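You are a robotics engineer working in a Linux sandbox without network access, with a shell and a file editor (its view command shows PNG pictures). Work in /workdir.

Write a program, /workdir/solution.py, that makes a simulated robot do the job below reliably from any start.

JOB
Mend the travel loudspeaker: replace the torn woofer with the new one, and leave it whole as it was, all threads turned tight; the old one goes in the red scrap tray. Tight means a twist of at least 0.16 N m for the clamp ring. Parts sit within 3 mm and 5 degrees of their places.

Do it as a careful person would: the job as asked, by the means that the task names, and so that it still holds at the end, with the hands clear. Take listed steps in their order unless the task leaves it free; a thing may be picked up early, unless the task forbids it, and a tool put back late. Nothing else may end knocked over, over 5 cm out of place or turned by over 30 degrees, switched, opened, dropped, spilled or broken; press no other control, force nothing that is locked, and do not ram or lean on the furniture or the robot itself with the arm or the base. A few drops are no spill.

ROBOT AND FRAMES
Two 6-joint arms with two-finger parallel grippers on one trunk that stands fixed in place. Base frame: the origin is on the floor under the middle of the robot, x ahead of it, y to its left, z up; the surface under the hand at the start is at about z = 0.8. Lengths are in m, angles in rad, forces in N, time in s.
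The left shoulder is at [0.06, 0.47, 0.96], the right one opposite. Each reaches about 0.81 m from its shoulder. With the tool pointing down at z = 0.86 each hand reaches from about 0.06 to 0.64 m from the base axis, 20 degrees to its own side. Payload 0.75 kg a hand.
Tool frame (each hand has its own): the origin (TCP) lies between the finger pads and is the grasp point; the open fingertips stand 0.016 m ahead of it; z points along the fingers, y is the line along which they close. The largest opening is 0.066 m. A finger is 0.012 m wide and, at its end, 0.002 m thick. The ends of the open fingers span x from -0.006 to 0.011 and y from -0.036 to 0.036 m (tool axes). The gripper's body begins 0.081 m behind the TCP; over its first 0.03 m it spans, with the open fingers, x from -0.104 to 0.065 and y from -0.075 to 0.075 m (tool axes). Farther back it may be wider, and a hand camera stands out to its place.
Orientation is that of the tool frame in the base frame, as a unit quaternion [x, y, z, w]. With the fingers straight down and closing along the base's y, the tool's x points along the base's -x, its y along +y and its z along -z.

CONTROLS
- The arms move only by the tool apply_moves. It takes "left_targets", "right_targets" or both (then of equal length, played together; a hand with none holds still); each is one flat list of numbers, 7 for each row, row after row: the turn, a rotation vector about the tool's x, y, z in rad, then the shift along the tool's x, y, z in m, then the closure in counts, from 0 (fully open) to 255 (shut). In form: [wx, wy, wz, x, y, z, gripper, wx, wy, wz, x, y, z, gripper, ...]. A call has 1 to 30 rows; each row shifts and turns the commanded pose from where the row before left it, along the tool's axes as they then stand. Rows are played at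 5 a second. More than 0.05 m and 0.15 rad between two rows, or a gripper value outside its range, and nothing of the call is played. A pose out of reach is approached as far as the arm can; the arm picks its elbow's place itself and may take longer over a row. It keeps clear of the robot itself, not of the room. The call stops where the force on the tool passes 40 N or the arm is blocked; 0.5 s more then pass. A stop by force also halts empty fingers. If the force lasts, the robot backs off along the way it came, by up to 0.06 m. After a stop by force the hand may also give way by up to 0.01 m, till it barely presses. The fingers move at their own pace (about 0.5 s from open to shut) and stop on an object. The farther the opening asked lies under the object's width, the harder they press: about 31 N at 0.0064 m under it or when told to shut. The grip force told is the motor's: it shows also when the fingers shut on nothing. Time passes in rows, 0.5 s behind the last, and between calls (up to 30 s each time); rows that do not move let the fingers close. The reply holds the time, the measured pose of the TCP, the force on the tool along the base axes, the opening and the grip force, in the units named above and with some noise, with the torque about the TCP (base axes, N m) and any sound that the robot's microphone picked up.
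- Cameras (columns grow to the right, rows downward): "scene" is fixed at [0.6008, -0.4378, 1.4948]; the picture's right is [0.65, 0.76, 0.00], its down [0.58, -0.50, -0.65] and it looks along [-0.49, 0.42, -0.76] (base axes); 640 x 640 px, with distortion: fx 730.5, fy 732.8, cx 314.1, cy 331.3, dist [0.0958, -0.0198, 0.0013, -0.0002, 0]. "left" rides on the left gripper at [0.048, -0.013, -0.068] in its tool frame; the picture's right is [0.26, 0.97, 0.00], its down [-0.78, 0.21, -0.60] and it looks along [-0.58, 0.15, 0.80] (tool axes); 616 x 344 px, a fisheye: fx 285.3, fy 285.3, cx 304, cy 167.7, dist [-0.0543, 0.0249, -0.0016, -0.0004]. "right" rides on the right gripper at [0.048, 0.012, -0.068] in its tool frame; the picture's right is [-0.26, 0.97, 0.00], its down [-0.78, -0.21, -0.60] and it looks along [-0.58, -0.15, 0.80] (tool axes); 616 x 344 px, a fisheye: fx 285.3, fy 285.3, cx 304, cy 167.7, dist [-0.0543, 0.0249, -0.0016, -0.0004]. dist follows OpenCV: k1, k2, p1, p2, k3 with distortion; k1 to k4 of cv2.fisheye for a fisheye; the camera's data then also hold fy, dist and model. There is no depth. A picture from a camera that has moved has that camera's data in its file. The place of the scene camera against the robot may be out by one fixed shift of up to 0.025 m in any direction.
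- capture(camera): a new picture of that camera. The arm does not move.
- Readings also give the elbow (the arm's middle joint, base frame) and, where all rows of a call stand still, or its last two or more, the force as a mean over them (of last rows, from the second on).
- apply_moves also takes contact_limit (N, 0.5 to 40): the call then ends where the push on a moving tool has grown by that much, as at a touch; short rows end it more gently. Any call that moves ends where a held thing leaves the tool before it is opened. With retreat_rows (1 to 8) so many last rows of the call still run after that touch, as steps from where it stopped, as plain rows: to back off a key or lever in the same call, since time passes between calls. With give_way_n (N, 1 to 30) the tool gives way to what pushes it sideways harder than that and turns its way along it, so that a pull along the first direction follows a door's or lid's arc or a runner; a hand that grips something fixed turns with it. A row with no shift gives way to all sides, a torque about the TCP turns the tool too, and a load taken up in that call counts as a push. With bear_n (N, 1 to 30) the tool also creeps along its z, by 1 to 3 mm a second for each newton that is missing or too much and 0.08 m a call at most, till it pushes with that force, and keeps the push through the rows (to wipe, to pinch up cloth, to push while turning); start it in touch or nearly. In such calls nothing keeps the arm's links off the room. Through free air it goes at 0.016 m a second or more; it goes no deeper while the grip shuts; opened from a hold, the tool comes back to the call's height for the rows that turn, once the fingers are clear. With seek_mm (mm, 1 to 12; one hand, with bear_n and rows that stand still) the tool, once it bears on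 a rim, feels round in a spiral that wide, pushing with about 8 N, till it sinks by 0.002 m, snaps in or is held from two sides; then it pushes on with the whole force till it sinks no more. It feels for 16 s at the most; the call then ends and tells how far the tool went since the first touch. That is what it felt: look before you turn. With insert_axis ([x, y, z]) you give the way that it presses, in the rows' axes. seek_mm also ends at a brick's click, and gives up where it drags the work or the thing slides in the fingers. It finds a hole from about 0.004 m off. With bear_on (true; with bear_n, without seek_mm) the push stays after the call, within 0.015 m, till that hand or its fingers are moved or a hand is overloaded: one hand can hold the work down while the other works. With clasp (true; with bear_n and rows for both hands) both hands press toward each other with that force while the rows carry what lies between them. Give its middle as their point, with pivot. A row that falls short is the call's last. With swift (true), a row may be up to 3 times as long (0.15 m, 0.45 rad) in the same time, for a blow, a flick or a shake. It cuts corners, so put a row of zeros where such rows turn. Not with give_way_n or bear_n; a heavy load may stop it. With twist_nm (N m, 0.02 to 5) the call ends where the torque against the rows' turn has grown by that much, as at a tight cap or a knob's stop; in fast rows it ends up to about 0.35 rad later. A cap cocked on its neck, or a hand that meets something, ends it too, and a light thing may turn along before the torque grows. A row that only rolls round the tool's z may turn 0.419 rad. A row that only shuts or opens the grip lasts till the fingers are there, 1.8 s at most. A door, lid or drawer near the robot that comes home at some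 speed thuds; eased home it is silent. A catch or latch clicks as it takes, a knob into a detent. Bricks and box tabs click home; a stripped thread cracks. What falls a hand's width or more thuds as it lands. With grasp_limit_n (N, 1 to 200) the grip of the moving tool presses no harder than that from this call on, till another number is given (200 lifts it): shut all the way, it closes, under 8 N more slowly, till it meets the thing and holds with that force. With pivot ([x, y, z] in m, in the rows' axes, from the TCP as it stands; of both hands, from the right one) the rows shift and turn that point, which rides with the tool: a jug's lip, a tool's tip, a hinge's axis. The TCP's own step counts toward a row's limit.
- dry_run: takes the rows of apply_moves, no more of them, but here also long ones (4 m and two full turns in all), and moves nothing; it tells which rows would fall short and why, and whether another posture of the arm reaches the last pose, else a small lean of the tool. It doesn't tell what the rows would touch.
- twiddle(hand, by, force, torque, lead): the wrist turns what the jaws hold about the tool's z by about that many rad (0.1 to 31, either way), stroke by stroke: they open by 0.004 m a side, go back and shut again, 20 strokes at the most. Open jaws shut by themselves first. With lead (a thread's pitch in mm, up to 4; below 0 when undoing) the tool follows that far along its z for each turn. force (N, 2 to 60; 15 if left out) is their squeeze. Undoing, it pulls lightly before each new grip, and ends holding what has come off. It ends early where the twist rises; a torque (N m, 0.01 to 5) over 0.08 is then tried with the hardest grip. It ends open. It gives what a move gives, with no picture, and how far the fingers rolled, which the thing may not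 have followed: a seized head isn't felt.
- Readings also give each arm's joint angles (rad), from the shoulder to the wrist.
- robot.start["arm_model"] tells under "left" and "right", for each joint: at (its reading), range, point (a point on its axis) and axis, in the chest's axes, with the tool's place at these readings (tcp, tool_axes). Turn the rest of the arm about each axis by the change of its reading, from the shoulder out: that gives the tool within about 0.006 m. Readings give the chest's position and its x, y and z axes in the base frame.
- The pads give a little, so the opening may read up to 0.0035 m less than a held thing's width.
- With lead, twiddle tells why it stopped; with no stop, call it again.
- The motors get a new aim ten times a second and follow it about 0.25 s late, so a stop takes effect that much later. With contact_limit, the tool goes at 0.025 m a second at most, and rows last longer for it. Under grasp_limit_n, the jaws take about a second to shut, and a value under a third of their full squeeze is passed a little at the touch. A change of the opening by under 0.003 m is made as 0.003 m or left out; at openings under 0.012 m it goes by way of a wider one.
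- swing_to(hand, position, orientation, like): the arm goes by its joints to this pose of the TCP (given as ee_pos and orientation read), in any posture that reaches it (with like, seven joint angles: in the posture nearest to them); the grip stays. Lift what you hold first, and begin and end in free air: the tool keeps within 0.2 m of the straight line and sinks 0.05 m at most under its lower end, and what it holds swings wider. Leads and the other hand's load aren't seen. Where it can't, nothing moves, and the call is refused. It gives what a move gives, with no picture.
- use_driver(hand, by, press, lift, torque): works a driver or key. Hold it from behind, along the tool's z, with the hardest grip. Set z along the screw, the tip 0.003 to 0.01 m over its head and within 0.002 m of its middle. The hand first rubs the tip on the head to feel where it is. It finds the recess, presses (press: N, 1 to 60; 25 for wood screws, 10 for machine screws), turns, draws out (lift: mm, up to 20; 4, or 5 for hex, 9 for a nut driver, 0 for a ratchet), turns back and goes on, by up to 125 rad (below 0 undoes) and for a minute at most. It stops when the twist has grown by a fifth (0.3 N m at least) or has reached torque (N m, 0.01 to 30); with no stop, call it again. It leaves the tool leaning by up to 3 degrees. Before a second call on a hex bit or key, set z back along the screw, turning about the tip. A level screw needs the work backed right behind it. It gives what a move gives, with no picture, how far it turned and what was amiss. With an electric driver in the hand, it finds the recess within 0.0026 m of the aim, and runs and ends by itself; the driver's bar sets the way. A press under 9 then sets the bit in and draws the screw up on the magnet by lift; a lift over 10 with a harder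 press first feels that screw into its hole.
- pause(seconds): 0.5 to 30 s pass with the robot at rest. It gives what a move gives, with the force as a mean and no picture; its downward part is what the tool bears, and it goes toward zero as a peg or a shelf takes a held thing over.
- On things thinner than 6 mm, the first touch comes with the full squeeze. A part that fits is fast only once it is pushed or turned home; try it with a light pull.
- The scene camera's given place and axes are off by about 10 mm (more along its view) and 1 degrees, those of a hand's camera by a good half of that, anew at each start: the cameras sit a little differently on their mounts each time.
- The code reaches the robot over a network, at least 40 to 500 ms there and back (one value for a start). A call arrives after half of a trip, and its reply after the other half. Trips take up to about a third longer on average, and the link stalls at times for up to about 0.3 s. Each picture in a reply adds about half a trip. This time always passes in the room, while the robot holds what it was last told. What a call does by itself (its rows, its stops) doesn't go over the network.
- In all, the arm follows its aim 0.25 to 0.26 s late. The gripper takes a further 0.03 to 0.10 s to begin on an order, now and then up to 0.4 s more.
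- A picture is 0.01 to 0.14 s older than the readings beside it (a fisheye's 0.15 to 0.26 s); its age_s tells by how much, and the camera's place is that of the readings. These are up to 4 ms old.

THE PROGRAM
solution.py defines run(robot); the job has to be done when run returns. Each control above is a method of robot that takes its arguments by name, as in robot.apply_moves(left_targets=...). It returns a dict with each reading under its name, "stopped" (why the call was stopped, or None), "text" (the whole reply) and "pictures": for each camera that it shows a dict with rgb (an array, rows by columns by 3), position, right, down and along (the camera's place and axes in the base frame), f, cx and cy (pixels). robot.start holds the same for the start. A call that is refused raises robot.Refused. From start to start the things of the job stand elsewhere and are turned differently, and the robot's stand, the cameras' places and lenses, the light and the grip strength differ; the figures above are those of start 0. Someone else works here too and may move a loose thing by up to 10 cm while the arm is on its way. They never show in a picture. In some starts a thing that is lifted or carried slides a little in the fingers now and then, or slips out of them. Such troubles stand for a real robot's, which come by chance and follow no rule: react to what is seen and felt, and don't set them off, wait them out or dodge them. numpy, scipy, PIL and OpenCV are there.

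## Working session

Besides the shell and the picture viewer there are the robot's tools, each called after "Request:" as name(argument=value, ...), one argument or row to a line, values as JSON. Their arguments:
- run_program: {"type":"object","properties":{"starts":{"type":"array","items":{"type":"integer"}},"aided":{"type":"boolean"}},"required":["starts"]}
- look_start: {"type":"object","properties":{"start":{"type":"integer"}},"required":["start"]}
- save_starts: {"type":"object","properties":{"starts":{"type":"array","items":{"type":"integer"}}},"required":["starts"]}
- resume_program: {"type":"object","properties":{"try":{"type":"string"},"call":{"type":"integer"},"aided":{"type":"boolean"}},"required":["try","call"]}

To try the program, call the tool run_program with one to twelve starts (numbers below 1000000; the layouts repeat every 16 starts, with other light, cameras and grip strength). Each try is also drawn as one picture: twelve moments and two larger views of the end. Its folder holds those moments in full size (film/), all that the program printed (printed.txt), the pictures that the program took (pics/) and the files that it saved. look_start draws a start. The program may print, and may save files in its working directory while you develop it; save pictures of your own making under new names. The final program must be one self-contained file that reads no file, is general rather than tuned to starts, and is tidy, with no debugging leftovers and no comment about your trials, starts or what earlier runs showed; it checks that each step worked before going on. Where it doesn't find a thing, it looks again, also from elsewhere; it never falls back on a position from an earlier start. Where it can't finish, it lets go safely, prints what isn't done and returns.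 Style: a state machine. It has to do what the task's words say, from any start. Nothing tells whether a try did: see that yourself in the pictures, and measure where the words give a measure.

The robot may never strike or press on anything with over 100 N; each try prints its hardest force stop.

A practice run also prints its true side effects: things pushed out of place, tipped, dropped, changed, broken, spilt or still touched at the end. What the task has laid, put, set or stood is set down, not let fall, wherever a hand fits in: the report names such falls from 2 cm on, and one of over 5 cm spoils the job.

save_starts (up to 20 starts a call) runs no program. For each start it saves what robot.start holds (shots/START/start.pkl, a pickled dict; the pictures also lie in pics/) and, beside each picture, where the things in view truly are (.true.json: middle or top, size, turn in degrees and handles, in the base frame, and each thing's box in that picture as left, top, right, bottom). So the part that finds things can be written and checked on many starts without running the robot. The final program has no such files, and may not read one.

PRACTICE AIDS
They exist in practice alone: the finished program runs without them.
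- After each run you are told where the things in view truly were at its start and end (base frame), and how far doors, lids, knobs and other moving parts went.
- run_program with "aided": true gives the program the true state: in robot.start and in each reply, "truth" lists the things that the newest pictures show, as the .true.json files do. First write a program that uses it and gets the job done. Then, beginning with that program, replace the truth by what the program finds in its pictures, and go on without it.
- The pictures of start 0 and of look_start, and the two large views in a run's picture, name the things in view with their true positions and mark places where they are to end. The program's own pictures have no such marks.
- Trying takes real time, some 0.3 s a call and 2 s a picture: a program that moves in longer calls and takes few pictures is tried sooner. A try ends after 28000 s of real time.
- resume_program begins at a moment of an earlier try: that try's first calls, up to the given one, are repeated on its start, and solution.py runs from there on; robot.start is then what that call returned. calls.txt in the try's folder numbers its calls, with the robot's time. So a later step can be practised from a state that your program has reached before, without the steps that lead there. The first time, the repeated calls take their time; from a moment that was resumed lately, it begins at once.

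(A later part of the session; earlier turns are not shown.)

```bash
cd /workdir; cat dev/src/30_things.py dev/src/40_arm.py
```

```text
# ---------------------------------------------------------------- the loudspeaker's case
# Its frame stands on the bench under the woofer's axis, with x toward the label.

CASE_ENDS = (-0.035, 0.097)
CASE_HALF_WIDTH = 0.031
CASE_CORNER = 0.0092
CASE_TOP = 0.042
CASE_BEVEL = 0.0018
CASE_FOOT = 0.005
LABEL = (0.035, 0.093, -0.008, 0.026)
CASE_MIDDLE = X * 0.031


def rounded_rim(x0, x1, half_width, corner):
    """Points round a rectangle with rounded corners, and their outward normals."""
    x0, x1, y = x0 + corner, x1 - corner, half_width - corner
    corners = np.array([[x1, y, 0], [x0, y, 0], [x0, -y, 0], [x1, -y, 0]])
    cores, normals = [], []
    for index in range(4):
        first, last = corners[index], corners[(index + 1) % 4]
        for share in np.linspace(0, 1, 8)[1:-1]:
            cores.append(first)
            normals.append(about_z((index + share) * np.pi / 2)[:, 0])
        for share in np.linspace(0, 1, int(np.linalg.norm(last - first) / 0.0024)):
            cores.append(first + share * (last - first))
            normals.append(about_z((index + 1) * np.pi / 2)[:, 0])
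    return np.array(cores) + np.array(normals) * corner, np.array(normals)


def label_rim():
    x0, x1, y0, y1 = LABEL
    corners = np.array([[x1, y1, CASE_TOP], [x0, y1, CASE_TOP], [x0, y0, CASE_TOP], [x1, y0, CASE_TOP]])
    points, normals = [], []
    for index, count in enumerate((30, 18, 30, 18)):
        first, last = corners[index], corners[(index + 1) % 4]
        points.append(first + np.linspace(0.06, 0.94, count)[:, None] * (last - first))
        normals.append(np.tile(np.cross(Z, unit(last - first)), (count, 1)))
    return np.concatenate(points), np.concatenate(normals)


def case_outline(screens=()):
    """The case's silhouette and its label's border, less what the cylinders in `screens` hide."""
    rim, rim_normals = rounded_rim(*CASE_ENDS, CASE_HALF_WIDTH, CASE_CORNER)
    label, label_normals = label_rim()

    def outline(view, frame):
        eye = apply(inverse(frame), view.frame[:3, 3])
        aside = ((eye - rim) * rim_normals).sum(1)
        slope = np.arctan2(np.maximum(-aside, 0), eye[2] - CASE_TOP)[:, None]
        top = rim + Z * CASE_TOP + CASE_BEVEL * ((np.cos(slope) - 1) * rim_normals + (np.sin(slope) - 1) * Z)
        points = np.r_[np.where(aside[:, None] > 0, rim + Z * CASE_FOOT, top), label]
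        normals = np.r_[rim_normals, label_normals]
        hidden = behind(eye, points, pose(), 0.031, CASE_TOP + 0.002, 0.065)
        for screen, radius, low, high in screens:
            hidden |= behind(eye, points, inverse(frame) @ screen, radius, low, high)
        points, normals = points[~hidden], normals[~hidden]
        return [Contour(points, np.cross(Z, normals), normals, view.colour[..., 0], view.teal, view.pale, blind=view.dark)]
    return outline


def turned_about(frame, point, yaw):
    return frame @ pose(point) @ flat_pose(0, 0, 0, yaw) @ pose(-point)


def search_case(view, guess, reach, height, yaw, screens=()):
    """Find the case within about `reach`, `height` (m) and `yaw` (rad) of the guess."""
    outline = case_outline(screens)
    frames = [turned_about(guess, CASE_MIDDLE, angle) for angle in span(yaw, 0.09)]
    shifts = grid(span(reach, 0.005), span(reach, 0.005), span(height, 0.012))
    frame = search_outline(view, frames, outline, shifts, 0.004)
    frames = [turned_about(frame, CASE_MIDDLE, angle) for angle in span(0.06, 0.03)]
    shifts = grid(span(0.006, 0.0015), span(0.006, 0.0015), span(min(height, 0.008), 0.004))
    return search_outline(view, frames, outline, shifts, 0.0018)


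def find_case(view, screens=()):
    """The case anywhere in the picture, from its teal patches."""
    patches = cv2.morphologyEx((view.teal > 0.5).astype(np.uint8), cv2.MORPH_CLOSE, np.ones((7, 7)))
    _, _, stats, centres = cv2.connectedComponentsWithStats(patches)
    found = []
    for index in 1 + np.argsort(-stats[1:, cv2.CC_STAT_AREA])[:5]:
        place = view.on_level(centres[index], TABLE + 0.03)
        if stats[index, cv2.CC_STAT_AREA] < 150 or not in_work_area(place):
            continue
        guess = flat_pose(*place[:2], TABLE) @ pose(-CASE_MIDDLE)
        start = search_case(view, guess, 0.04, 0.0, np.pi, screens)
        seen = fit_outline(view, start, case_outline(screens), spread(0.02, 0.02, 1.5, 8))
        if seen and seen.support >= 70:
            found.append(seen)
    return max(found, key=lambda seen: seen.support, default=None)


def in_work_area(place):
    return 0.12 < place[0] < 0.75 and abs(place[1]) < 0.55


# ---------------------------------------------------------------- the loose parts
# Their frames stand at the middle of their top face.

@dataclass(frozen=True)
class Part:
    name: str
    radius: float
    height: float
    seat: float = 0.0       # the height of its top over the bench, when it is in its place
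    grip: float = 0.0       # how far below its top the fingertips take it


GRILLE = Part("grille", 0.029, 0.0205, 0.0625, 0.0165)
RING = Part("clamp ring", 0.0255, 0.016, 0.059, 0.012)
TORN = Part("torn woofer", 0.02, 0.025, 0.056, 0.0055)
NEW = Part("new woofer", 0.02, 0.025, 0.056, 0.0065)
TRAY = Part("scrap tray", 0.05, 0.024)
SPEAKER = Part("loudspeaker", 0.066, CASE_TOP)
NECK = Part("neck", 0.022, 0.006, 0.048, 0.0045)
TRAY_FLOOR = 0.004
THREAD_LENGTH = 0.0045
THREAD_PITCH = 0.0015
ROUND = circle(72)


def facing(view, frame, points, normals):
    """Which points of an upright wall face the camera."""
    return ((apply(inverse(frame), view.frame[:3, 3]) - points) * normals).sum(1) > 0


def wall_outline(view, frame, rim, normals, depth, *images):
    """A wall's silhouette: its top edge on the far side, its foot on the near side."""
    points = rim - Z * depth * facing(view, frame, rim, normals)[:, None]
    return Contour(points, np.cross(Z, normals), normals, *images)


def circle_outline(radius, depth, *images, normals=ROUND):
    return Contour(normals * radius - Z * depth, np.cross(Z, normals), normals, *images)


def ring_outline(view, frame):
    contours = [wall_outline(view, frame, ROUND * RING.radius, ROUND, 0.015, -view.warmth, view.orange, 1 - view.orange)]
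    near = facing(view, frame, ROUND * 0.0172, ROUND)
    if near.any():
        contours.append(circle_outline(0.0172, 0.0, view.warmth, 1 - view.orange, view.orange, normals=ROUND[near]))
    return contours


def new_outline(view, frame):
    return [circle_outline(0.01425, 0.0015, -view.warmth, view.yellow, 1 - view.yellow)]


def torn_outline(view, frame):
    """The dark rim, against the grey cone inside it and, on its far side, against what lies behind."""
    far = ROUND[~facing(view, frame, ROUND * TORN.radius, ROUND)]
    contours = [circle_outline(0.0165, 0.0005, -view.shade, view.neutral, view.dull, 0.1)]
    if len(far):
        contours.append(circle_outline(TORN.radius, 0.0005, view.shade, view.dull, np.ones_like(view.dull), 0.1, normals=far))
    return contours


def tray_outline(view, frame):
    rim, normals = rounded_rim(-TRAY.radius, TRAY.radius, TRAY.radius, 0.008)
    return [wall_outline(view, frame, rim, normals, TRAY.height - 0.002, -view.warmth, view.red, 1 - view.red)]


OUTLINES = {RING: ring_outline, NEW: new_outline, TORN: torn_outline, TRAY: tray_outline}


def see_part(view, part, guess, reach, height=0.001, tilt=1.0):
    """The part within `reach` of the guess, at about its height (m) and tilt (degrees); or None."""
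    if part is GRILLE:
        return see_grille(view, guess, reach)
    outline, start = OUTLINES[part], guess
    turns, fine = (span(np.pi / 4, 0.13), 0.003) if part is TRAY else ([0.0], 0.0015)
    for wide, step, width in ((reach, 2.4 * fine, 1.4 * fine), (min(reach, 0.006), 0.8 * fine, fine)):
        shifts = grid(span(wide, step), span(wide, step), span(2 * height, 0.005) if height > 0.002 else [0.0])
        shifts = shifts[view.shows(view.pixels(start[:3, 3] + shifts), -20)]
        if not len(shifts):
            return None
        start = search_outline(view, [start @ flat_pose(0, 0, 0, yaw) for yaw in turns], outline, shifts, width)
        turns = np.array(turns)[abs(np.array(turns)) < 0.01]
    best = None
    for shift in np.r_[[0 * X], circle(4) * 0.003]:
        frame = shifted(start, shift)
        seen = fit_outline(view, frame, outline, spread(0.01, height, tilt, 10), prior=pose([*frame[:2, 3], guess[2, 3]], frame[:3, :3]))
        if seen and (not best or seen.support > best.support):
            best = seen
        if best and best.share > 0.8:
            break
    return best if best and best.support >= 36 and best.share > 0.55 else None


def spot_part(view, part, height):
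    """Sightings of the part anywhere in the picture, standing upright with its top at that height."""
    if part is GRILLE:
        blue = view.colour[..., 2]
        marks = cv2.blur(cv2.morphologyEx(blue, cv2.MORPH_BLACKHAT, np.ones((7, 7))) * view.neutral, (15, 15)) > 0.07
    elif part is TORN:
        rims = cv2.morphologyEx(cv2.GaussianBlur(view.shade, (0, 0), 0.9), cv2.MORPH_BLACKHAT, np.ones((15, 15)))
        marks = (view.neutral > 0.5) & (rims < 0.06)
    else:
        marks = {RING: view.orange, NEW: view.yellow, TRAY: view.red}[part] > 0.5
    _, _, stats, centres = cv2.connectedComponentsWithStats(marks.astype(np.uint8))
    found = []
    for index in 1 + np.argsort(-stats[1:, cv2.CC_STAT_AREA])[:20]:
        place = view.on_level(centres[index], height)
        size = (part.radius * view.focal[0] / np.linalg.norm(place - view.frame[:3, 3])) ** 2 * np.pi
        if in_work_area(place) and 0.12 < stats[index, cv2.CC_STAT_AREA] / size < 3:
            found.append(see_part(view, part, pose(place), 0.8 * part.radius))
    return sorted(filter(None, found), key=lambda seen: -seen.support)


# ---------------------------------------------------------------- the grille's holes

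HOLE_PITCH = 0.0042
HOLE_REACH = 5.8
SIXTH = np.exp(1j * np.pi / 3)
LATTICE = grid(np.arange(-14, 15), np.arange(-14, 15)) @ [1, SIXTH]


def dark_spots(view):
    blue = view.rgb[..., 2]
    around = cv2.morphologyEx(blue, cv2.MORPH_CLOSE, cv2.getStructuringElement(cv2.MORPH_ELLIPSE, (11, 11)))
    depth = ndimage.gaussian_filter((around - blue) / (around + 12), 0.5)
    peaks = np.argwhere((depth == ndimage.maximum_filter(depth, 5)) & (depth > 0.22))
    spots, window = peaks[:, ::-1].astype(float), grid(span(3, 0.5), span(3, 0.5))
    window = window[np.linalg.norm(window, axis=1) <= 3]
    for _ in range(4):
        values = sample(depth, spots[:, None] + window)
        weight = np.clip(values - 0.5 * values.max(1, keepdims=True), 1e-9, None)
        spots += weight @ window / weight.sum(1, keepdims=True)
    return spots[view.shows(spots, 4)]


def number_holes(places):
    """Lattice coordinates of spots given as complex places, and which spots lie on the lattice."""
    steps = places[:, None] - places
    close = (abs(steps) > 0.55 * HOLE_PITCH) & (abs(steps) < 1.4 * HOLE_PITCH)
    order = (close * (steps / (abs(steps) + 1e-9)) ** 6).sum(1)
    order = (abs(steps) < 2.5 * HOLE_PITCH) @ order
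    seed = abs(order).argmax()
    if abs(order[seed]) < 25:
        return None
    near = abs(steps[seed]) < 2.5 * HOLE_PITCH
    guess = (places - places[seed]) / (abs(steps)[near][close[near]].mean() * np.exp(1j * np.angle(order[seed]) / 6))
    x, y = guess.real, guess.imag
    for radius in (1.9, 3.2, 5, 8, 12):
        numbers = LATTICE[abs(guess[:, None] - LATTICE).argmin(1)]
        good = (abs(guess - numbers) < 0.28) & (abs(numbers) < radius)
        terms = np.stack([x * 0 + 1, x, y] + ([x * x, x * y, y * y] if radius > 4 else []), 1)
        guess = terms @ np.linalg.lstsq(terms[good], numbers[good], rcond=None)[0]
    good = (abs(guess - numbers) < 0.2) & ((close & good).sum(1) >= 2)
    counts = (abs(numbers[good, None] - LATTICE) < HOLE_REACH).sum(0)
    if np.sort(counts)[-2] > counts.max() - 2:
        return None
    numbers = numbers - LATTICE[counts.argmax()]
    return numbers, good & (abs(numbers) < HOLE_REACH)


def see_grille(view, guess, reach=0.025):
    """The grille's pose from its holes, at the one of its six equal turns nearest the guess."""
    spots = dark_spots(view)
    back = inverse(guess)
    eye, rays = apply(back, view.frame[:3, 3]), view.rays(spots) @ back[:3, :3].T
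    places = (eye + rays * eye[2] / np.maximum(-rays[:, 2:], 1e-3))[:, :2] @ [1, 1j]
    near = abs(places) < HOLE_REACH * HOLE_PITCH + reach
    numbered = number_holes(places[near]) if near.sum() >= 40 else None
    if numbered is None:
        return None
    numbers, good = numbered
    numbers, places, spots = numbers[good], places[near][good], spots[near][good]
    scale, middle = np.polyfit(numbers, places, 1)
    numbers = numbers * np.exp(1j * (np.angle(scale) - wrap(np.angle(scale), np.pi / 3))) * HOLE_PITCH
    holes = np.repeat(np.c_[numbers.real, numbers.imag, np.zeros(len(numbers))], 2, axis=0)
    frame = guess @ flat_pose(middle.real, middle.imag, 0, wrap(np.angle(scale), np.pi / 3))
    for cutoff in (40, 4, 1.2):
        frame, covariance, miss = adjust(view, frame, frame, spread(1, 1, 90, 90), apply(frame, holes),
                                         np.tile(np.eye(2), (len(spots), 1)), np.repeat(spots, 2, axis=0), cutoff, 0.0)
    support = int((np.linalg.norm(miss.reshape(-1, 2), axis=1) < 0.7).sum())
    return Sighting(frame, covariance / 16, support, support / 121) if support >= 50 else None


# ---------------------------------------------------------------- the arms

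FRICTION_BAND = np.array([2.5, 18.5, 4.5, 2.5, 4.5, 3.0]) * 1e-3   # how far a joint trails its aim
LEAST_STEP = np.array([1.5, 3.0, 2.0, 2.0, 2.0, 6.0]) * 1e-3
STIFFNESS = np.array([130.0, 150.0, 370.0, 40.0, 95.0, 40.0])      # N m per rad
WRIST_ROLL = np.eye(6)[5]
WIDEST = 0.066


class Trouble(Exception):
    """A step did not work; the job goes on from what is then seen."""


class Arm:
    """One arm: its readings, the error of those readings, and moves that allow for joint friction."""

    def __init__(self, robot, name, start):
        self.robot, self.name = robot, name
        self.side = 1 if name == "left" else -1
        self.signs = np.array([-self.side, 1, 1, -self.side, 1, -self.side])
        shoulder = np.array(start["arm_model"][name]["point"][1]) @ np.array(start["chest axes"])
        self.chain = Chain(shoulder + start["chest position"])
        self.error = np.zeros(9)        # joint offsets, then a shift of the whole arm
        self.other = None
        self.closure = 0.0
        self.heard = ""
        self.read(start)
        self.aim = self.q.copy()
        self.stated_mount = inverse(self.chain.forward(self.q)) @ View(start["pictures"][name]).frame
        self.mount = self.stated_mount

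    def read(self, reply):
        self.q = np.delete(reply[self.name + "_joint angles"], 2) * self.signs
        self.refine(pose(reply[self.name + "_ee_pos"], Rotation.from_quat(reply[self.name + "_orientation"]).as_matrix()))
        self.opening = reply[self.name + "_grip_width"]
        self.force = np.array(reply[self.name + "_force"])
        self.torque = np.array(reply[self.name + "_ft_torque"])

    def refine(self, read_tool):
        """The stated tool pose is steadier than the stated joint angles."""
        weight = np.array([1, 1, 1, 0.2, 0.2, 0.2])
        rows = self.chain.jacobian(self.q) * weight[:, None]
        miss = gap(read_tool, self.chain.forward(self.q)) * weight
        self.q = self.q + np.linalg.solve(rows.T @ rows + 1e-4 * np.eye(6), rows.T @ miss)

    def tool(self, q=None):
        """Where the tool truly is at these joint readings."""
        return shifted(self.chain.forward((self.q if q is None else q) + self.error[:6]), self.error[6:])

    def joints_for(self, tool, near=None):
        """The joint readings at which the tool truly has that pose, or None."""
        q = self.chain.solve(shifted(tool, -self.error[6:]), None if near is None else near + self.error[:6])
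        return None if q is None else q - self.error[:6]

    def sag(self, q):
        lever = np.linalg.norm((self.chain.forward(q)[:3, 3] - self.chain.shoulder)[:2])
        return np.array([0, 0.047 * lever, 0.007, 0, 0, 0])

    def picture(self):
        picture = self.robot.capture(camera=self.name)["pictures"][self.name]
        self.refine(View(picture).frame @ inverse(self.stated_mount))
        return picture

    def look(self):
        picture = self.picture()
        return View(picture, self.tool() @ self.mount)

    def command(self, method, **arguments):
        reply = getattr(self.robot, method)(**arguments)
        self.read(reply)
        self.other.read(reply)
        self.heard += str(reply.get("heard") or "")
        return reply

    def anchor(self, aim):
        """Command these joint aims outright; rows are relative, and their small errors add up."""
        aim = np.clip(aim, JOINT_LOW + 0.02, JOINT_HIGH - 0.02)
        tool = self.chain.forward(aim)
        try:
            self.command("swing_to", hand=self.name, position=tool[:3, 3].tolist(),
                         orientation=Rotation.from_matrix(tool[:3, :3]).as_quat().tolist(),
                         like=np.insert(aim * self.signs, 2, 0.0).tolist())
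            self.aim = aim
        except self.robot.Refused:      # a swing wants more room round the other hand than rows do
            self.play([aim])

    def relax(self):
        """Command the pose at which the arm is at rest where it stands."""
        self.anchor(self.q - self.sag(self.q))

    def play(self, aims, rest=0, **options):
        """Send the commanded pose through these joint aims; tells whether the twist limit ended the move."""
        aims = list(aims) + [aims[-1]] * rest
        rows, last, ends = [], self.aim, []
        for aim in aims:
            step = gap(self.chain.forward(aim), self.chain.forward(last))
            count = int(max(np.linalg.norm(step[:3]) / 0.045, abs(aim - last).max() / 0.14, np.linalg.norm(step[3:]) / 0.14)) + 1
            if np.allclose(aim[:5], last[:5], rtol=0, atol=1e-9):
                count = int(abs(aim[5] - last[5]) / 0.3) + 1
            ends += list(np.linspace(last, aim, count + 1)[1:])
            last = aim
        for first, second in zip([self.aim] + ends, ends):
            step = inverse(self.chain.forward(first)) @ self.chain.forward(second)
            rows.append([*turn_vector(step[:3, :3]), *step[:3, 3], self.closure])
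        for index in range(0, len(rows), 30):
            targets = {self.name + "_targets": np.ravel(rows[index:index + 30]).tolist()}
            reply = self.command("apply_moves", **targets, **options)
            self.aim = ends[index:index + 30][-1]
            if reply["stopped"]:
                self.aim, self.other.aim = self.q.copy(), self.other.q.copy()
                if "torque" in reply["stopped"]:
                    self.relax()
                    return True
                raise Trouble(f"the {self.name} arm was {reply['stopped'].split(';')[0]}")
            if "out of reach" in reply["text"]:
                raise Trouble(f"the {self.name} arm fell short")
        return False

    def follow(self, path, rest=0):
        """Take the joints along the path, each aimed ahead by the band in which friction holds it."""
        lead, last, aims = np.zeros(6), self.q, []
        for q in path:
            moves = abs(q - last) > LEAST_STEP
            lead, last = np.where(moves, np.sign(q - last) * FRICTION_BAND, lead), np.where(moves, q, last)
            if not aims and len(path) > 1:
                aims.append(self.q + lead - self.sag(self.q))
            aims.append(q + lead - self.sag(q))
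        self.play(aims, rest)

    def line(self, tool, step=0.02, start=None):
        """Joint readings along a straight way to that pose, or None where the arm can't follow it."""
        q = self.q if start is None else start
        first = self.tool(q)
        way = gap(tool, first)
        count = int(max(np.linalg.norm(way[:3]) / step, np.linalg.norm(way[3:]) / 0.12)) + 1
        path = []
        for share in np.linspace(0, 1, count + 1)[1:]:
            q = self.joints_for(nudge(first, way * share), q)
            if joint_room(q) < 0.02:
                return None
            path.append(q)
        return path

    def move(self, tool, step=0.02, rest=0):
        path = self.line(tool, step)
        if path is None:
            raise Trouble(f"the {self.name} arm can't reach its next pose")
        self.follow(path, rest)

    def settle(self, tool, across=0.001, height=0.0015):
        """Move to the pose and trim, with as few joints as will do, until the tool is there."""
        self.anchor(self.aim)
        self.move(tool, step=0.004, rest=1)
        allowed = np.r_[across, across, height, np.radians([0.9, 0.9, 2.0])]
        lead, last = np.zeros(6), np.zeros(6)
        for slack in np.r_[np.ones(6), np.linspace(1, 2.5, 10)]:
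            miss = gap(tool, self.tool()) / allowed
            if max(np.hypot(*miss[:2]), abs(miss[2]), np.hypot(*miss[3:5]), abs(miss[5])) < slack:
                return
            step = self.trim(self.chain.jacobian(self.q + self.error[:6]) / allowed[:, None], miss)
            lead = np.where(step * last > 0, lead + 0.6 * step, 0.8 * np.sign(step) * FRICTION_BAND)
            self.play([self.q + step + lead - self.sag(self.q)], rest=1)
            last = step
        raise Trouble(f"the {self.name} hand doesn't get to its place")

    @staticmethod
    def trim(rows, miss):
        """The joint step that best makes up the miss, given that each joint it moves adds its own scatter."""
        def outcome(used):
            step = np.zeros(6)
            step[used] = np.linalg.lstsq(rows[:, used], miss, rcond=None)[0]
            return ((rows @ step - miss) ** 2).sum() + 0.4 * ((rows * LEAST_STEP)[:, used] ** 2).sum(), step
        choices = grid(*[[False, True]] * 6)[1:]
        return min(map(outcome, choices), key=lambda found: found[0])[1]

    def set_opening(self, opening, force=200):
        self.closure = float(np.clip(255 * (1 - opening / WIDEST), 0, 255))
        self.play([self.aim], grasp_limit_n=force)

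    def grip(self):
        """Shut the fingers softly, so that they centre what they meet, and then firmly."""
        self.set_opening(0.0, force=4)
        self.play([self.aim], rest=1, grasp_limit_n=200)

    def release(self):
        """Open by degrees and with a light downward push, so that nothing drops or is jolted."""
        self.push(-Z * 3)
        self.set_opening(min(self.opening + 0.004, WIDEST))
        self.set_opening(WIDEST)

    def holds(self, part):
        return self.closure > 0 and abs(self.opening + 0.0015 - 2 * part.radius) < 0.003

    def push(self, force, point=None, rest=1):
        """Make the tool, which something holds where it is, push with that force."""
        load = self.chain.jacobian(self.q + self.error[:6], point)[:3].T @ force / STIFFNESS
        self.play([self.q - self.sag(self.q) + load], rest)

    def roll_to(self, angle):
        self.play([self.aim + WRIST_ROLL * (angle - self.q[5])], rest=1)

    def roll_friction(self):
        """The twist that the wrist reads when it rolls clockwise in free air."""
        readings = []
        for _ in range(5):
            self.play([self.aim + WRIST_ROLL * 0.03], rest=1)
            readings.append(self.torque @ -self.tool()[:3, 2])
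        return max(*readings, 0.0)

    def screw(self, centre, angle, step=0.13, **options):
        """Turn the hand clockwise about the upright through `centre`, keeping up its push."""
        tool, q, aims = self.tool(), self.q, []
        for turned in np.linspace(0, angle, int(abs(angle) / step) + 2)[1:]:
            q = self.joints_for(pose(centre) @ flat_pose(0, 0, 0, -turned) @ pose(-centre) @ tool, q)
            if joint_room(q) < 0.02:
                raise Trouble(f"the {self.name} arm can't follow the turn")
            aims.append(self.aim + q - self.q)
        return self.play(aims, rest=1, **options)
```

```bash
cd /workdir; cat dev/src/45_space.py dev/src/50_cell.py
```

```text
# ---------------------------------------------------------------- room for the hands

TIP = np.array([0.0037, 0.0, 0.016])
TIP_CORNERS = np.array([[-0.001, 0.0, 0.016], [0.0085, 0.0, 0.016]])
HEADINGS = np.radians(np.arange(0, 360, 15))


@dataclass
class Solid:
    """An upright block with rounded corners."""
    owner: object
    frame: np.ndarray
    half: tuple
    corner: float
    top: float

    def distance(self, points):
        """How far the points are from its outline, as seen from above."""
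        local = apply(inverse(self.frame), points)[..., :2]
        return np.linalg.norm(np.maximum(abs(local) - self.half, 0), axis=-1) - self.corner


def hand_balls(opening, camera):
    """Balls (x, y, z, radius) that cover the hand, in the tool frame; the four near the fingertips come last."""
    half = opening / 2
    body = [(0, -0.05, -0.105, 0.032), (0, 0, -0.105, 0.036), (0, 0.05, -0.105, 0.032), (0, 0, -0.155, 0.04),
            (0, 0, -0.205, 0.042), (-0.075, 0, -0.12, 0.038), (camera[0] + 0.006, camera[1], camera[2] - 0.008, 0.018)]
    finger = [(0.002, 0.016, -0.058, 0.027), (0.002, 0.009, -0.027, 0.016), (0.003, 0.004, -0.006, 0.009),
              (0.0037, 0.001, 0.011, 0.005)]
    return np.array(body + [(x, side * (half + y), z, r) for x, y, z, r in finger for side in (-1, 1)])


def arm_balls(arm, q, opening):
    tool, points, _ = arm.chain.links(q + arm.error[:6])
    balls = hand_balls(opening, arm.mount[:3, 3])
    links = np.r_[np.linspace(points[1], points[2], 5), np.linspace(points[2], points[3], 6)[1:-1]]
    centres = np.r_[links, apply(tool, balls[:, :3])] + arm.error[6:]
    return np.c_[centres, np.r_[np.full(len(links), 0.045), balls[:, 3]]]


def ball_gap(first, second):
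    """The least gap between two sets of balls; either may be a stack of sets."""
    offsets = first[..., :, None, :] - second[..., None, :, :]
    radii = first[..., :, None, 3] + second[..., None, :, 3]
    return (np.linalg.norm(offsets[..., :3], axis=-1) - radii).min((-1, -2))


def solid_gap(balls, solids):
    gaps = [np.hypot(np.maximum(solid.distance(balls[:, :3]), 0), np.maximum(balls[:, 2] - solid.top, 0)) for solid in solids]
    return (np.min(gaps, axis=0) - balls[:, 3]).min()


def lift_needed(balls, solids, floor, margin):
    """How far the balls must rise to be above the floor, and clear of the solids by the margin."""
    lift = floor + balls[:, 3] - balls[:, 2]
    for solid in solids:
        overlap = (balls[:, 3] + margin) ** 2 - np.maximum(solid.distance(balls[:, :3]), 0) ** 2
        lift = np.maximum(lift, np.where(overlap > 0, solid.top + np.sqrt(abs(overlap)) - balls[:, 2], 0))
    return max(lift.max(), 0.0)


def hand_axes(heading, lean):
    """Fingers down and closing level, their tips leaning toward the heading."""
    return about_z(heading) @ about_y(np.pi - lean)


def heading_of(tool):
    return np.arctan2(-tool[0, 1], tool[1, 1])


def lowest_corner(axes):
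    return TIP_CORNERS[(TIP_CORNERS @ axes[2]).argmin()]


def grasp_pose(part, top, axes, across=0.003):
    """The tool's pose when it holds the part whose top is at `top`, `across` along the pads' width."""
    pad = np.array([across, 0.0, TIP[2] - part.grip / 2])
    return placed(top - Z * (part.grip + (lowest_corner(axes) - pad) @ axes[2]), axes, pad)


def posture_ok(q, margin=0.1):
    return joint_room(q) > margin and q[2] > JOINT_LOW[2] + 0.3 and q[4] > 0.3 and abs(q[3]) < 1.5


# ---------------------------------------------------------------- what is known of the arms and the bench

ERROR_SPREAD = np.r_[np.radians([2.5, 1.0, 1.5, 3.5, 3.5, 3.0]), 0.004, 0.004, 0.003]
ROBOT_BASE = Solid(None, pose(), (0.2, 0.65), 0.0, TABLE + 0.035)
MAP_STEP = 0.004
MAP_AXES = (np.arange(0.16, 0.72, MAP_STEP), np.arange(-0.52, 0.52, MAP_STEP), [TABLE])
MAP = grid(*MAP_AXES)


class Place(Enum):
    CASE = "in the speaker"
    BENCH = "on the bench"
    TRAY = "in the tray"
    HAND = "in a hand"
    UNKNOWN = "out of sight"


class Cell:
    """Where the things are, and one Kalman filter over both arms' reading errors and the case's place."""

    def __init__(self, robot):
        self.robot = robot
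        self.left, self.right = self.hands = [Hand(self, name) for name in ("left", "right")]
        self.left.other, self.right.other = self.right, self.left
        self.case = None
        self.doubt = np.diag(np.r_[ERROR_SPREAD, ERROR_SPREAD, 0.02, 0.02, 0.05] ** 2)
        self.where = dict.fromkeys((SPEAKER, NEW, TRAY), Place.UNKNOWN) | dict.fromkeys((GRILLE, RING, TORN), Place.CASE)
        self.frames = {}
        self.handled = {RING}
        self.bare = np.zeros(len(MAP), bool)

    def case_may_have_moved(self, distance):
        self.doubt[18:, 18:] += np.diag([distance, distance, distance * 8]) ** 2

    def learn(self, arm, seen):
        """Take in a sighting of the case; returns the case's pose as that arm now places it."""
        in_tool = inverse(arm.tool()) @ seen.frame
        first = 9 * self.hands.index(arm)
        rows = np.zeros((6, 21))
        rows[:, first:first + 6] = -arm.chain.jacobian(arm.q + arm.error[:6], seen.frame[:3, 3])
        rows[:3, first + 6:first + 9] = -np.eye(3)
        rows[[0, 1, 5], [18, 19, 20]] = 1
        noise = seen.covariance + np.diag(spread(0.0005, 0.0005, 0.2, 0.25) ** 2)
        self.doubt[first:first + 9, first:first + 9] += np.diag((0.03 * ERROR_SPREAD) ** 2)
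        miss = gap(seen.frame, self.case)
        if miss @ np.linalg.solve(rows @ self.doubt @ rows.T + noise, miss) > 30:
            self.case_may_have_moved(0.1)
        total = rows @ self.doubt @ rows.T + noise
        if miss @ np.linalg.solve(total, miss) < 40:
            gain = self.doubt @ rows.T @ np.linalg.inv(total)
            change = gain @ miss
            self.doubt = self.doubt - gain @ rows @ self.doubt
            self.left.error, self.right.error = self.left.error + change[:9], self.right.error + change[9:18]
            self.case = nudge(self.case, np.array([*change[18:20], 0, 0, 0, change[20]]))
        return arm.tool() @ in_tool

    def measure_case(self, view, reach, screens=()):
        """The best sighting of the case within about `reach` of its known place, else anywhere in the view."""
        outline = case_outline(screens)
        searched = search_case(view, self.case, reach, min(reach, 0.024), 8 * reach, screens)
        fits = [fit_outline(view, self.case, outline, spread(0.004, 0.003, 1.0, 3)),
                fit_outline(view, searched, outline, spread(0.01, 0.25 * reach, 90 * reach, 6))]
        if not any(fit and fit.share > 0.55 for fit in fits):
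            fits.append(find_case(view, screens))
        seen = max(filter(None, fits), key=lambda fit: fit.support, default=None)
        if not seen or seen.support < 45 or seen.share < 0.35:
            return None
        grille = see_grille(view, seen.frame @ pose(Z * GRILLE.seat), 0.012) if self.untouched(GRILLE) else None
        if grille:
            foot = grille.frame @ pose(-Z * GRILLE.seat)
            foot = foot @ flat_pose(0, 0, 0, yaw_of(inverse(foot) @ seen.frame))
            tilt = np.degrees(np.sqrt(grille.covariance[3, 3] + grille.covariance[4, 4]))
            firm = fit_outline(view, foot, outline, spread(0.0003, 0.0003, tilt, 3), (3.5, 2.5))
            if firm and firm.support > 0.8 * seen.support:
                return firm
        return seen

    def sight_case(self, arm, view, reach=0.012, screens=()):
        """The case's pose as measured in this view, whose own pose is brought up to date."""
        seen = self.measure_case(view, reach, screens)
        if seen is None:
            self.lose(SPEAKER)
        neck = self.learn(arm, seen) @ pose(Z * NECK.seat)
        view.frame = arm.tool() @ arm.mount
        arm.sightings += 1
        return levelled(neck) @ pose(-Z * NECK.seat)

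    def scene(self):
        """A view from the scene camera, set right by the case where that shows in it."""
        view = View(self.robot.capture(camera="scene")["pictures"]["scene"])
        seen = find_case(view) if self.where[SPEAKER] is Place.BENCH else None
        if seen and np.linalg.norm(gap(self.case, seen.frame)[:3]) < 0.06:
            view.frame = shifted(view.frame, gap(self.case, seen.frame)[:3])
        return view

    def lose(self, part):
        self.where[part] = Place.UNKNOWN
        raise Trouble(f"the {part.name} is not where it was")

    def untouched(self, part):
        """Whether the part still sits in the case exactly as it was found."""
        return self.where[part] is Place.CASE and part not in self.handled

    def outermost(self):
        """The part that covers the others in the case."""
        return next((part for part in (GRILLE, RING, TORN, NEW) if self.where[part] is Place.CASE), NECK)

    def seat(self, part):
        return self.case @ pose(Z * part.seat)

    def frame_of(self, part):
        """Where the part was last known to be, or None."""
        if part is SPEAKER:
            return self.case
        return self.seat(part) if part is NECK or self.where[part] is Place.CASE else self.frames.get(part)

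    def note(self, part, frame):
        """Keep in mind that the part stands there, on the bench or in the tray."""
        if part is SPEAKER:
            self.where[part], self.case = Place.BENCH, flat_pose(*frame[:2, 3], TABLE, yaw_of(frame))
            self.case_may_have_moved(0.02)
            return
        in_tray = part is not TRAY and self.in_tray(frame[:3, 3])
        self.where[part] = Place.TRAY if in_tray else Place.BENCH
        self.frames[part] = flat_pose(*frame[:2, 3], TABLE + part.height + TRAY_FLOOR * in_tray, yaw_of(frame))

    def spot(self, view, part):
        """Sightings of the part standing on the bench, other than those of what is known to stand there."""
        others = [self.frame_of(other) for other, place in self.where.items()
                  if other not in (part, TRAY) and place in (Place.BENCH, Place.TRAY)]
        return [seen for seen in spot_part(view, part, TABLE + part.height)
                if part is TRAY or all(apart(seen.frame[:3, 3], other[:3, 3]) > 0.025 for other in others)]

    def notice(self, view):
        """Bring the places of the tray and the new woofer up to date, where they stand in this view."""
        for part in (TRAY, NEW):
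            if self.where[part] in (Place.BENCH, Place.UNKNOWN):
                for seen in self.spot(view, part)[:1]:
                    self.note(part, seen.frame)

    def in_tray(self, point):
        return TRAY in self.frames and abs(apply(inverse(self.frames[TRAY]), point)[:2]).max() < TRAY.radius

    def solids(self, without=()):
        found = [ROBOT_BASE]
        if self.case is not None:
            outer = self.outermost()
            half = (np.diff(CASE_ENDS)[0] / 2 - CASE_CORNER, CASE_HALF_WIDTH - CASE_CORNER)
            found += [Solid(SPEAKER, self.case @ pose(CASE_MIDDLE), half, CASE_CORNER, TABLE + CASE_TOP + 0.002),
                      Solid(SPEAKER, self.case, (0, 0), outer.radius, TABLE + outer.seat + THREAD_LENGTH * (outer is RING))]
        for part, frame in self.frames.items():
            if part is TRAY and self.where[part] is Place.BENCH:
                found += [Solid(TRAY, frame @ flat_pose(0, 0, 0, side) @ pose(X * 0.048), (0, 0.048), 0.002, frame[2, 3])
                          for side in np.arange(4) * np.pi / 2]
            elif self.where[part] in (Place.BENCH, Place.TRAY):
                found.append(Solid(part, frame, (0, 0), part.radius, frame[2, 3]))
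        return [solid for solid in found if solid.owner not in without]

    def obstacles(self, part, frame):
        """What a hand has to keep clear of, when it holds the part there."""
        return self.solids([part, SPEAKER] if apart(frame[:3, 3], self.case[:3, 3]) < 0.02 else [part])

    def map_bench(self, view):
        """Mark as bare bench what looks bright and colourless in this view."""
        pixels = view.pixels(MAP)
        sight = MAP - view.frame[:3, 3]
        near = view.shows(pixels) & (np.linalg.norm(sight, axis=1) < 3 * view.frame[2, 3] - 3 * TABLE)
        self.bare |= near & (sample(view.smooth.min(0) * view.neutral, pixels) > 0.72)

    def bare_radius(self, bare):
        """For each place of the map, how far the bench is bare all round it."""
        bare = ndimage.binary_closing(bare.reshape(len(MAP_AXES[0]), -1))
        return ndimage.distance_transform_edt(bare).ravel() * MAP_STEP

    def free_spots(self, part, hands):
        """Places where the part can be set down for these hands, the handiest first."""
        room = np.min([solid.distance(MAP) for solid in self.solids([part])], axis=0) - part.radius
        bare = self.bare_radius(self.bare) - part.radius
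        cost = apart(MAP, self.case[:3, 3]) + 3 * np.maximum(0.035 - room, 0) + 3 * np.maximum(0.02 - bare, 0)
        cost += 3 * np.maximum(0.05 + part.radius - ROBOT_BASE.distance(MAP), 0)
        for hand in hands:
            cost += 2 * np.maximum(hand.stretch(MAP) - 0.53, 0)
        cost[(room < 0.015) | (bare < 0.004)] = np.inf
        while np.isfinite(cost.min()):
            spot = MAP[cost.argmin()]
            cost[apart(MAP, spot) < 0.02] = np.inf
            if not self.in_tray(spot):
                yield pose(spot + Z * part.height)
```

```bash
cd /workdir; cat dev/src/60_hands.py
```

```text
# ---------------------------------------------------------------- the hands among the things

PARKED = np.array([0.0, -0.35, 2.0, 0.0, 1.3, 0.0])
FREE_HEIGHT = TABLE + 0.085         # an empty hand travels above everything on the near part of the bench
CARRY_HEIGHT = TABLE + 0.035        # a part is carried low, and raised only over what is in its way
LEANS = np.radians([0, -10, 10, -20, 20, -30, 30])
FULL_LEANS = np.radians([0, -15, 15, -30, 30, -45, 45])


@dataclass
class Stance:
    """A pose that a hand can take up, and how awkward it is."""
    hand: "Hand"
    tool: np.ndarray
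    q: np.ndarray
    balls: np.ndarray
    cost: float


def easiest(stances):
    return min(filter(None, stances), key=lambda stance: stance.cost, default=None)


def turns_of(frame, count=12):
    return [frame @ flat_pose(0, 0, 0, 2 * np.pi * index / count) for index in range(count)]


class Hand(Arm):
    """An arm that finds its way among the things, and takes and places them by sight."""

    def __init__(self, cell, name):
        super().__init__(cell.robot, name, cell.robot.start)
        self.cell = cell
        self.sightings = 0
        self.part = None
        self.held = None        # the held part's frame in the tool's

    def stretch(self, point):
        return apart(point, self.chain.shoulder)

    def load(self, q=None):
        return self.tool(q) @ self.held

    # ------------------------------------------------ choosing poses

    def stance(self, tool, solids, opening=WIDEST):
        q = self.joints_for(tool)
        if not (posture_ok(q) and posture_ok(self.joints_for(shifted(tool, Z * 0.035)))):
            return None
        balls = arm_balls(self, q, opening)
        room = solid_gap(balls, solids)
        slant = np.arccos(-tool[2, :3] @ unit(TIP - self.mount[:3, 3]))
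        cost = (np.arccos(-tool[2, 2]) ** 2 + 0.3 * slant ** 2 + 0.1 * abs(q[3]) + 0.01 * q[5] ** 2
                + 25 * max(0.0, 0.015 - room) + max(0.0, 0.9 - q[2]) + max(0.0, 0.6 - q[4]))
        return Stance(self, tool, q, balls, cost) if room > 0.002 else None

    def grasps(self, part, frame, leans):
        solids = self.cell.obstacles(part, frame)
        found = [self.stance(grasp_pose(part, frame[:3, 3], hand_axes(*angles)), solids) for angles in grid(HEADINGS, leans)]
        return sorted(filter(None, found), key=lambda stance: stance.cost)

    def presses(self, spot, leans, solids):
        """Stances with the shut fingertips on the spot."""
        axes = [hand_axes(*angles) for angles in grid(HEADINGS, leans)]
        return list(filter(None, [self.stance(placed(spot, each, lowest_corner(each)), solids, 0.0) for each in axes]))

    def placing(self, part, held, targets, start):
        """The easiest stance with the part, held like that, at one of the targets; the grille rather at the first."""
        solids = self.cell.obstacles(part, targets[0])
        found = [self.stance(target @ inverse(held), solids) for target in targets]
        for index, stance in enumerate(found):
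            if stance:
                stance.cost += 0.03 * abs(stance.q[5] - start[5]) + 0.5 * (part is GRILLE and index > 0)
        return easiest(found)

    # ------------------------------------------------ getting about

    def balls(self, q):
        balls = arm_balls(self, q, self.opening)
        if self.part:
            foot = circle(8) * (self.part.radius - 0.006) - Z * (self.part.height - 0.006)
            balls = np.r_[balls, np.c_[apply(self.load(q), foot), np.full(8, 0.006)]]
        return balls

    def raised(self, q, lift):
        return q - np.eye(6)[1] * lift / max(0.15, self.stretch(self.tool(q)[:3, 3]))

    def route(self, waypoints):
        """A way through the joints, raised at the shoulder over whatever lies on it."""
        path, solids = [self.q], self.cell.solids()
        for goal in waypoints:
            distance = np.linalg.norm(gap(self.tool(goal), self.tool(path[-1]))[:3])
            count = int(max((abs(goal - path[-1]) / [1, 1, 1, 1, 1, 1.2]).max() / 0.1, distance / 0.025)) + 1
            path += list(np.linspace(path[-1], goal, count + 1)[1:])
        path = np.array(path)
        high = path.copy()
        for _ in range(2):
            floor = CARRY_HEIGHT if self.part else FREE_HEIGHT
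            high = np.array([self.raised(q, lift_needed(self.balls(q), solids, floor, 0.012)) for q in high])
        high[:, 1] = path[:, 1] - ndimage.maximum_filter1d(path[:, 1] - high[:, 1], 3)
        return [*high, path[-1]]

    def gap_to_other(self, path):
        return ball_gap(np.array([self.balls(q) for q in path]), self.other.balls(self.other.q)).min()

    def travel(self, goal):
        """Through free air to these joint readings, drawn in on the way where the other hand is near."""
        if goal is None or joint_room(goal) < 0.02:
            raise Trouble(f"the {self.name} arm can't reach its next pose")
        start_in, goal_in = (q + (PARKED - q) * [0, 0.45, 0.45, 0, 0, 0] for q in (self.q, goal))
        best = (min(0.004, self.gap_to_other([self.q]) - 0.005), None)
        for detour in ([], [goal_in], [start_in], [start_in, goal_in]):
            path = self.route(detour + [goal])
            if self.gap_to_other(path) > best[0] + 0.002:
                best = (self.gap_to_other(path), path)
            if best[0] > 0.03:
                break
        if best[1] is None:
            raise Trouble("the hands are in each other's way")
        self.follow(best[1], rest=1)

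    def hover(self, tool, height):
        self.travel(self.joints_for(shifted(tool, Z * height)))

    def rise(self, height=0.03):
        """Straight up; where the arm is too stretched for that, by the shoulder alone."""
        self.follow(self.line(shifted(self.tool(), Z * height), 0.005) or [self.raised(self.q, height)], rest=1)

    def park(self):
        goal = np.r_[PARKED[:5], np.clip(self.q[5], -1.5, 1.5)]
        if abs(self.q - goal).max() > 0.1:
            self.travel(goal)

    # ------------------------------------------------ looking

    def viewpoints(self, point, distance):
        """Joint readings at which the camera sees the point past the fingertips, each with the view's slant."""
        camera = self.mount[:3, 3]
        sight = unit(TIP + X * 0.008 - camera)
        for angles in grid(HEADINGS, FULL_LEANS):
            axes = hand_axes(*angles)
            q = self.joints_for(placed(point, axes, camera + sight * distance))
            if posture_ok(q, 0.15) and not lift_needed(self.balls(q), [], FREE_HEIGHT, 0.0):
                yield q, np.arccos(-(axes @ sight)[2])

    def go_to_view(self, point, distance, unlike=()):
        """Bring the camera near the point, in a posture that differs from those in `unlike`; False if out of reach."""
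        def cost(choice):
            q, slant = choice
            same = sum(max(0.0, 1 - np.linalg.norm((q - used) * [1, 1, 1, 1.2, 1.2, 0.6])) for used in unlike)
            return slant ** 2 + 0.25 * abs(q - self.q).max() + 0.1 * abs(q[3]) + 3 * same

        for farther in (1.0, 1.25, 1.6, 2.0):
            choices = list(self.viewpoints(point, distance * farther))
            if choices:
                self.other.park()
                self.travel(min(choices, key=cost)[0])
                return True
        return False

    def check_grip(self):
        if not self.holds(self.part):
            raise Trouble(f"the {self.part.name} has slipped from the fingers")

    def check_load(self, view):
        """Make sure that the part is still held, and measure how it now sits in the fingers."""
        self.check_grip()
        seen = see_part(view, self.part, self.load(), 0.008, 0.002, 3)
        if seen:
            askew = tilt_of(seen.frame) > np.radians(1.5 if self.part is GRILLE else 4)
            self.held = inverse(self.tool()) @ (seen.frame if askew else levelled(seen.frame))

    def screens(self):
        return [(self.load(), self.part.radius + 0.002, -self.part.height - 0.001, 0.001)] if self.part else []

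    def sight_case(self, reach=0.012):
        """Look at the case, and at what the hand holds; returns the case's pose and the view."""
        view = self.look()
        if self.part:
            self.check_load(view)
        return self.cell.sight_case(self, view, reach, self.screens()), view

    def sight(self, part, reach, view=None):
        """The pose of a part that stands on the bench or in the tray, or sits in the case."""
        cell = self.cell
        if cell.where[part] is Place.CASE:
            case, view = self.sight_case(reach)
            seat = case @ pose(Z * part.seat)
            if part is NECK or cell.untouched(part):
                return seat
            seen = see_part(view, part, seat, 0.008, 0.003, 3)
        else:
            view, known = view or self.look(), cell.frames[part]
            seen = see_part(view, part, known, reach, 0.002, 2) or next(iter(cell.spot(view, part)), None)
            if seen:
                cell.note(part, seen.frame)
        if not seen:
            cell.lose(part)
        return levelled(seen.frame)

    # ------------------------------------------------ taking and placing

    def touch(self, tool):
        self.settle(shifted(tool, Z * 0.008), 0.0015, 0.003)
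        self.move(shifted(tool, -Z * 0.002), step=0.003, rest=1)

    def reach_for(self, part, stance):
        """Bring the open fingers round the part; returns its pose."""
        known, axes = self.cell.frame_of(part), stance.tool[:3, :3]
        self.hover(stance.tool, part.grip + 0.025)
        frame = self.sight(part, 0.03)
        if apart(frame[:3, 3], known[:3, 3]) > 0.02:
            raise Trouble(f"the {part.name} stands elsewhere than planned for")
        self.move(shifted(grasp_pose(part, frame[:3, 3], axes), Z * (part.grip + 0.007)), rest=1)
        above, frame = frame, self.sight(part, 0.01)
        if apart(frame[:3, 3], above[:3, 3]) > 0.008:
            raise Trouble(f"the {part.name} has moved")
        self.settle(grasp_pose(part, frame[:3, 3], axes))
        return frame

    def clasp(self, part):
        self.grip()
        if not self.holds(part):
            raise Trouble(f"the fingers have not closed on the {part.name}")

    def gripped(self, part, guess):
        """The pose of a part between the fingers, which hide much of the case."""
        seen = see_part(self.look(), part, guess, 0.008, 0.003, 3)
        if not seen:
            raise Trouble(f"the {part.name} doesn't show between the fingers")
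        return levelled(seen.frame)

    def take_up(self, part, held):
        self.part, self.held = part, held
        self.cell.where[part] = Place.HAND
        self.cell.handled.add(part)

    def pick(self, part, stance):
        self.other.park()
        frame = self.reach_for(part, stance)
        self.clasp(part)
        self.take_up(part, inverse(self.tool()) @ frame)
        self.rise()
        self.check_load(self.look())

    def holding_at(self, frame, height=0.0):
        """The tool's pose at which the held part is that much above the frame."""
        return shifted(frame, Z * height) @ inverse(self.held)

    def bring_over(self, targets, height):
        """Carry the part above the easiest of the targets, which is returned."""
        stance = self.placing(self.part, self.held, targets, self.q)
        if stance is None:
            raise Trouble(f"the {self.name} arm can't bring the {self.part.name} to its place")
        self.hover(stance.tool, height)
        return stance.tool @ self.held

    def lower(self, frame, across=0.003):
        """Lower the part to the frame, and on until it bears on something."""
        self.settle(self.holding_at(frame, 0.006), across, 0.003)
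        for depth in (0.006, 0.011, 0.016):
            self.move(self.holding_at(frame, -depth), step=0.003, rest=1)
            if self.load()[2, 3] > frame[2, 3] - depth + 0.0035:
                return

    def let_go(self):
        part, frame = self.part, self.load()
        self.release()
        self.part = None
        self.cell.note(part, frame)

    def draw_back(self):
        """Let go of whatever isn't being carried, and rise clear of the things."""
        self.relax()
        if self.part and not self.holds(self.part):
            part = self.part
            self.let_go()
            self.cell.where[part] = Place.UNKNOWN
        elif not self.part and self.closure and self.opening > 0.01:
            self.release()
        if lift_needed(self.balls(self.q), self.cell.solids(), TABLE + 0.02, 0.008):
            self.rise()

    def put_down_here(self):
        """Set the held part down on whatever is under it."""
        height = lift_needed(np.array([[*self.load()[:2, 3], TABLE, 0.0]]), self.cell.solids(), TABLE, self.part.radius)
        self.lower(flat_pose(*self.load()[:2, 3], TABLE + height + self.part.height, yaw_of(self.load())))
        self.let_go()
        self.rise()

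    def put_down(self, hands, suits=lambda spot: True):
        """Set the held part down on a bare spot of the bench that is handy for these hands."""
        part, cell = self.part, self.cell
        for spot in cell.free_spots(part, hands):
            if self.placing(part, self.held, turns_of(spot), self.q) and suits(spot):
                target = self.bring_over(turns_of(spot), CARRY_HEIGHT - TABLE)
                view = self.look()
                self.check_load(view)
                cell.notice(view)
                if min(solid.distance(spot[:3, 3]) for solid in cell.solids()) < part.radius + 0.008:
                    raise Trouble(f"the spot for the {part.name} is taken")
                self.lower(target)
                self.let_go()
                self.rise()
                return
        raise Trouble(f"there is no room to set the {part.name} down")
```

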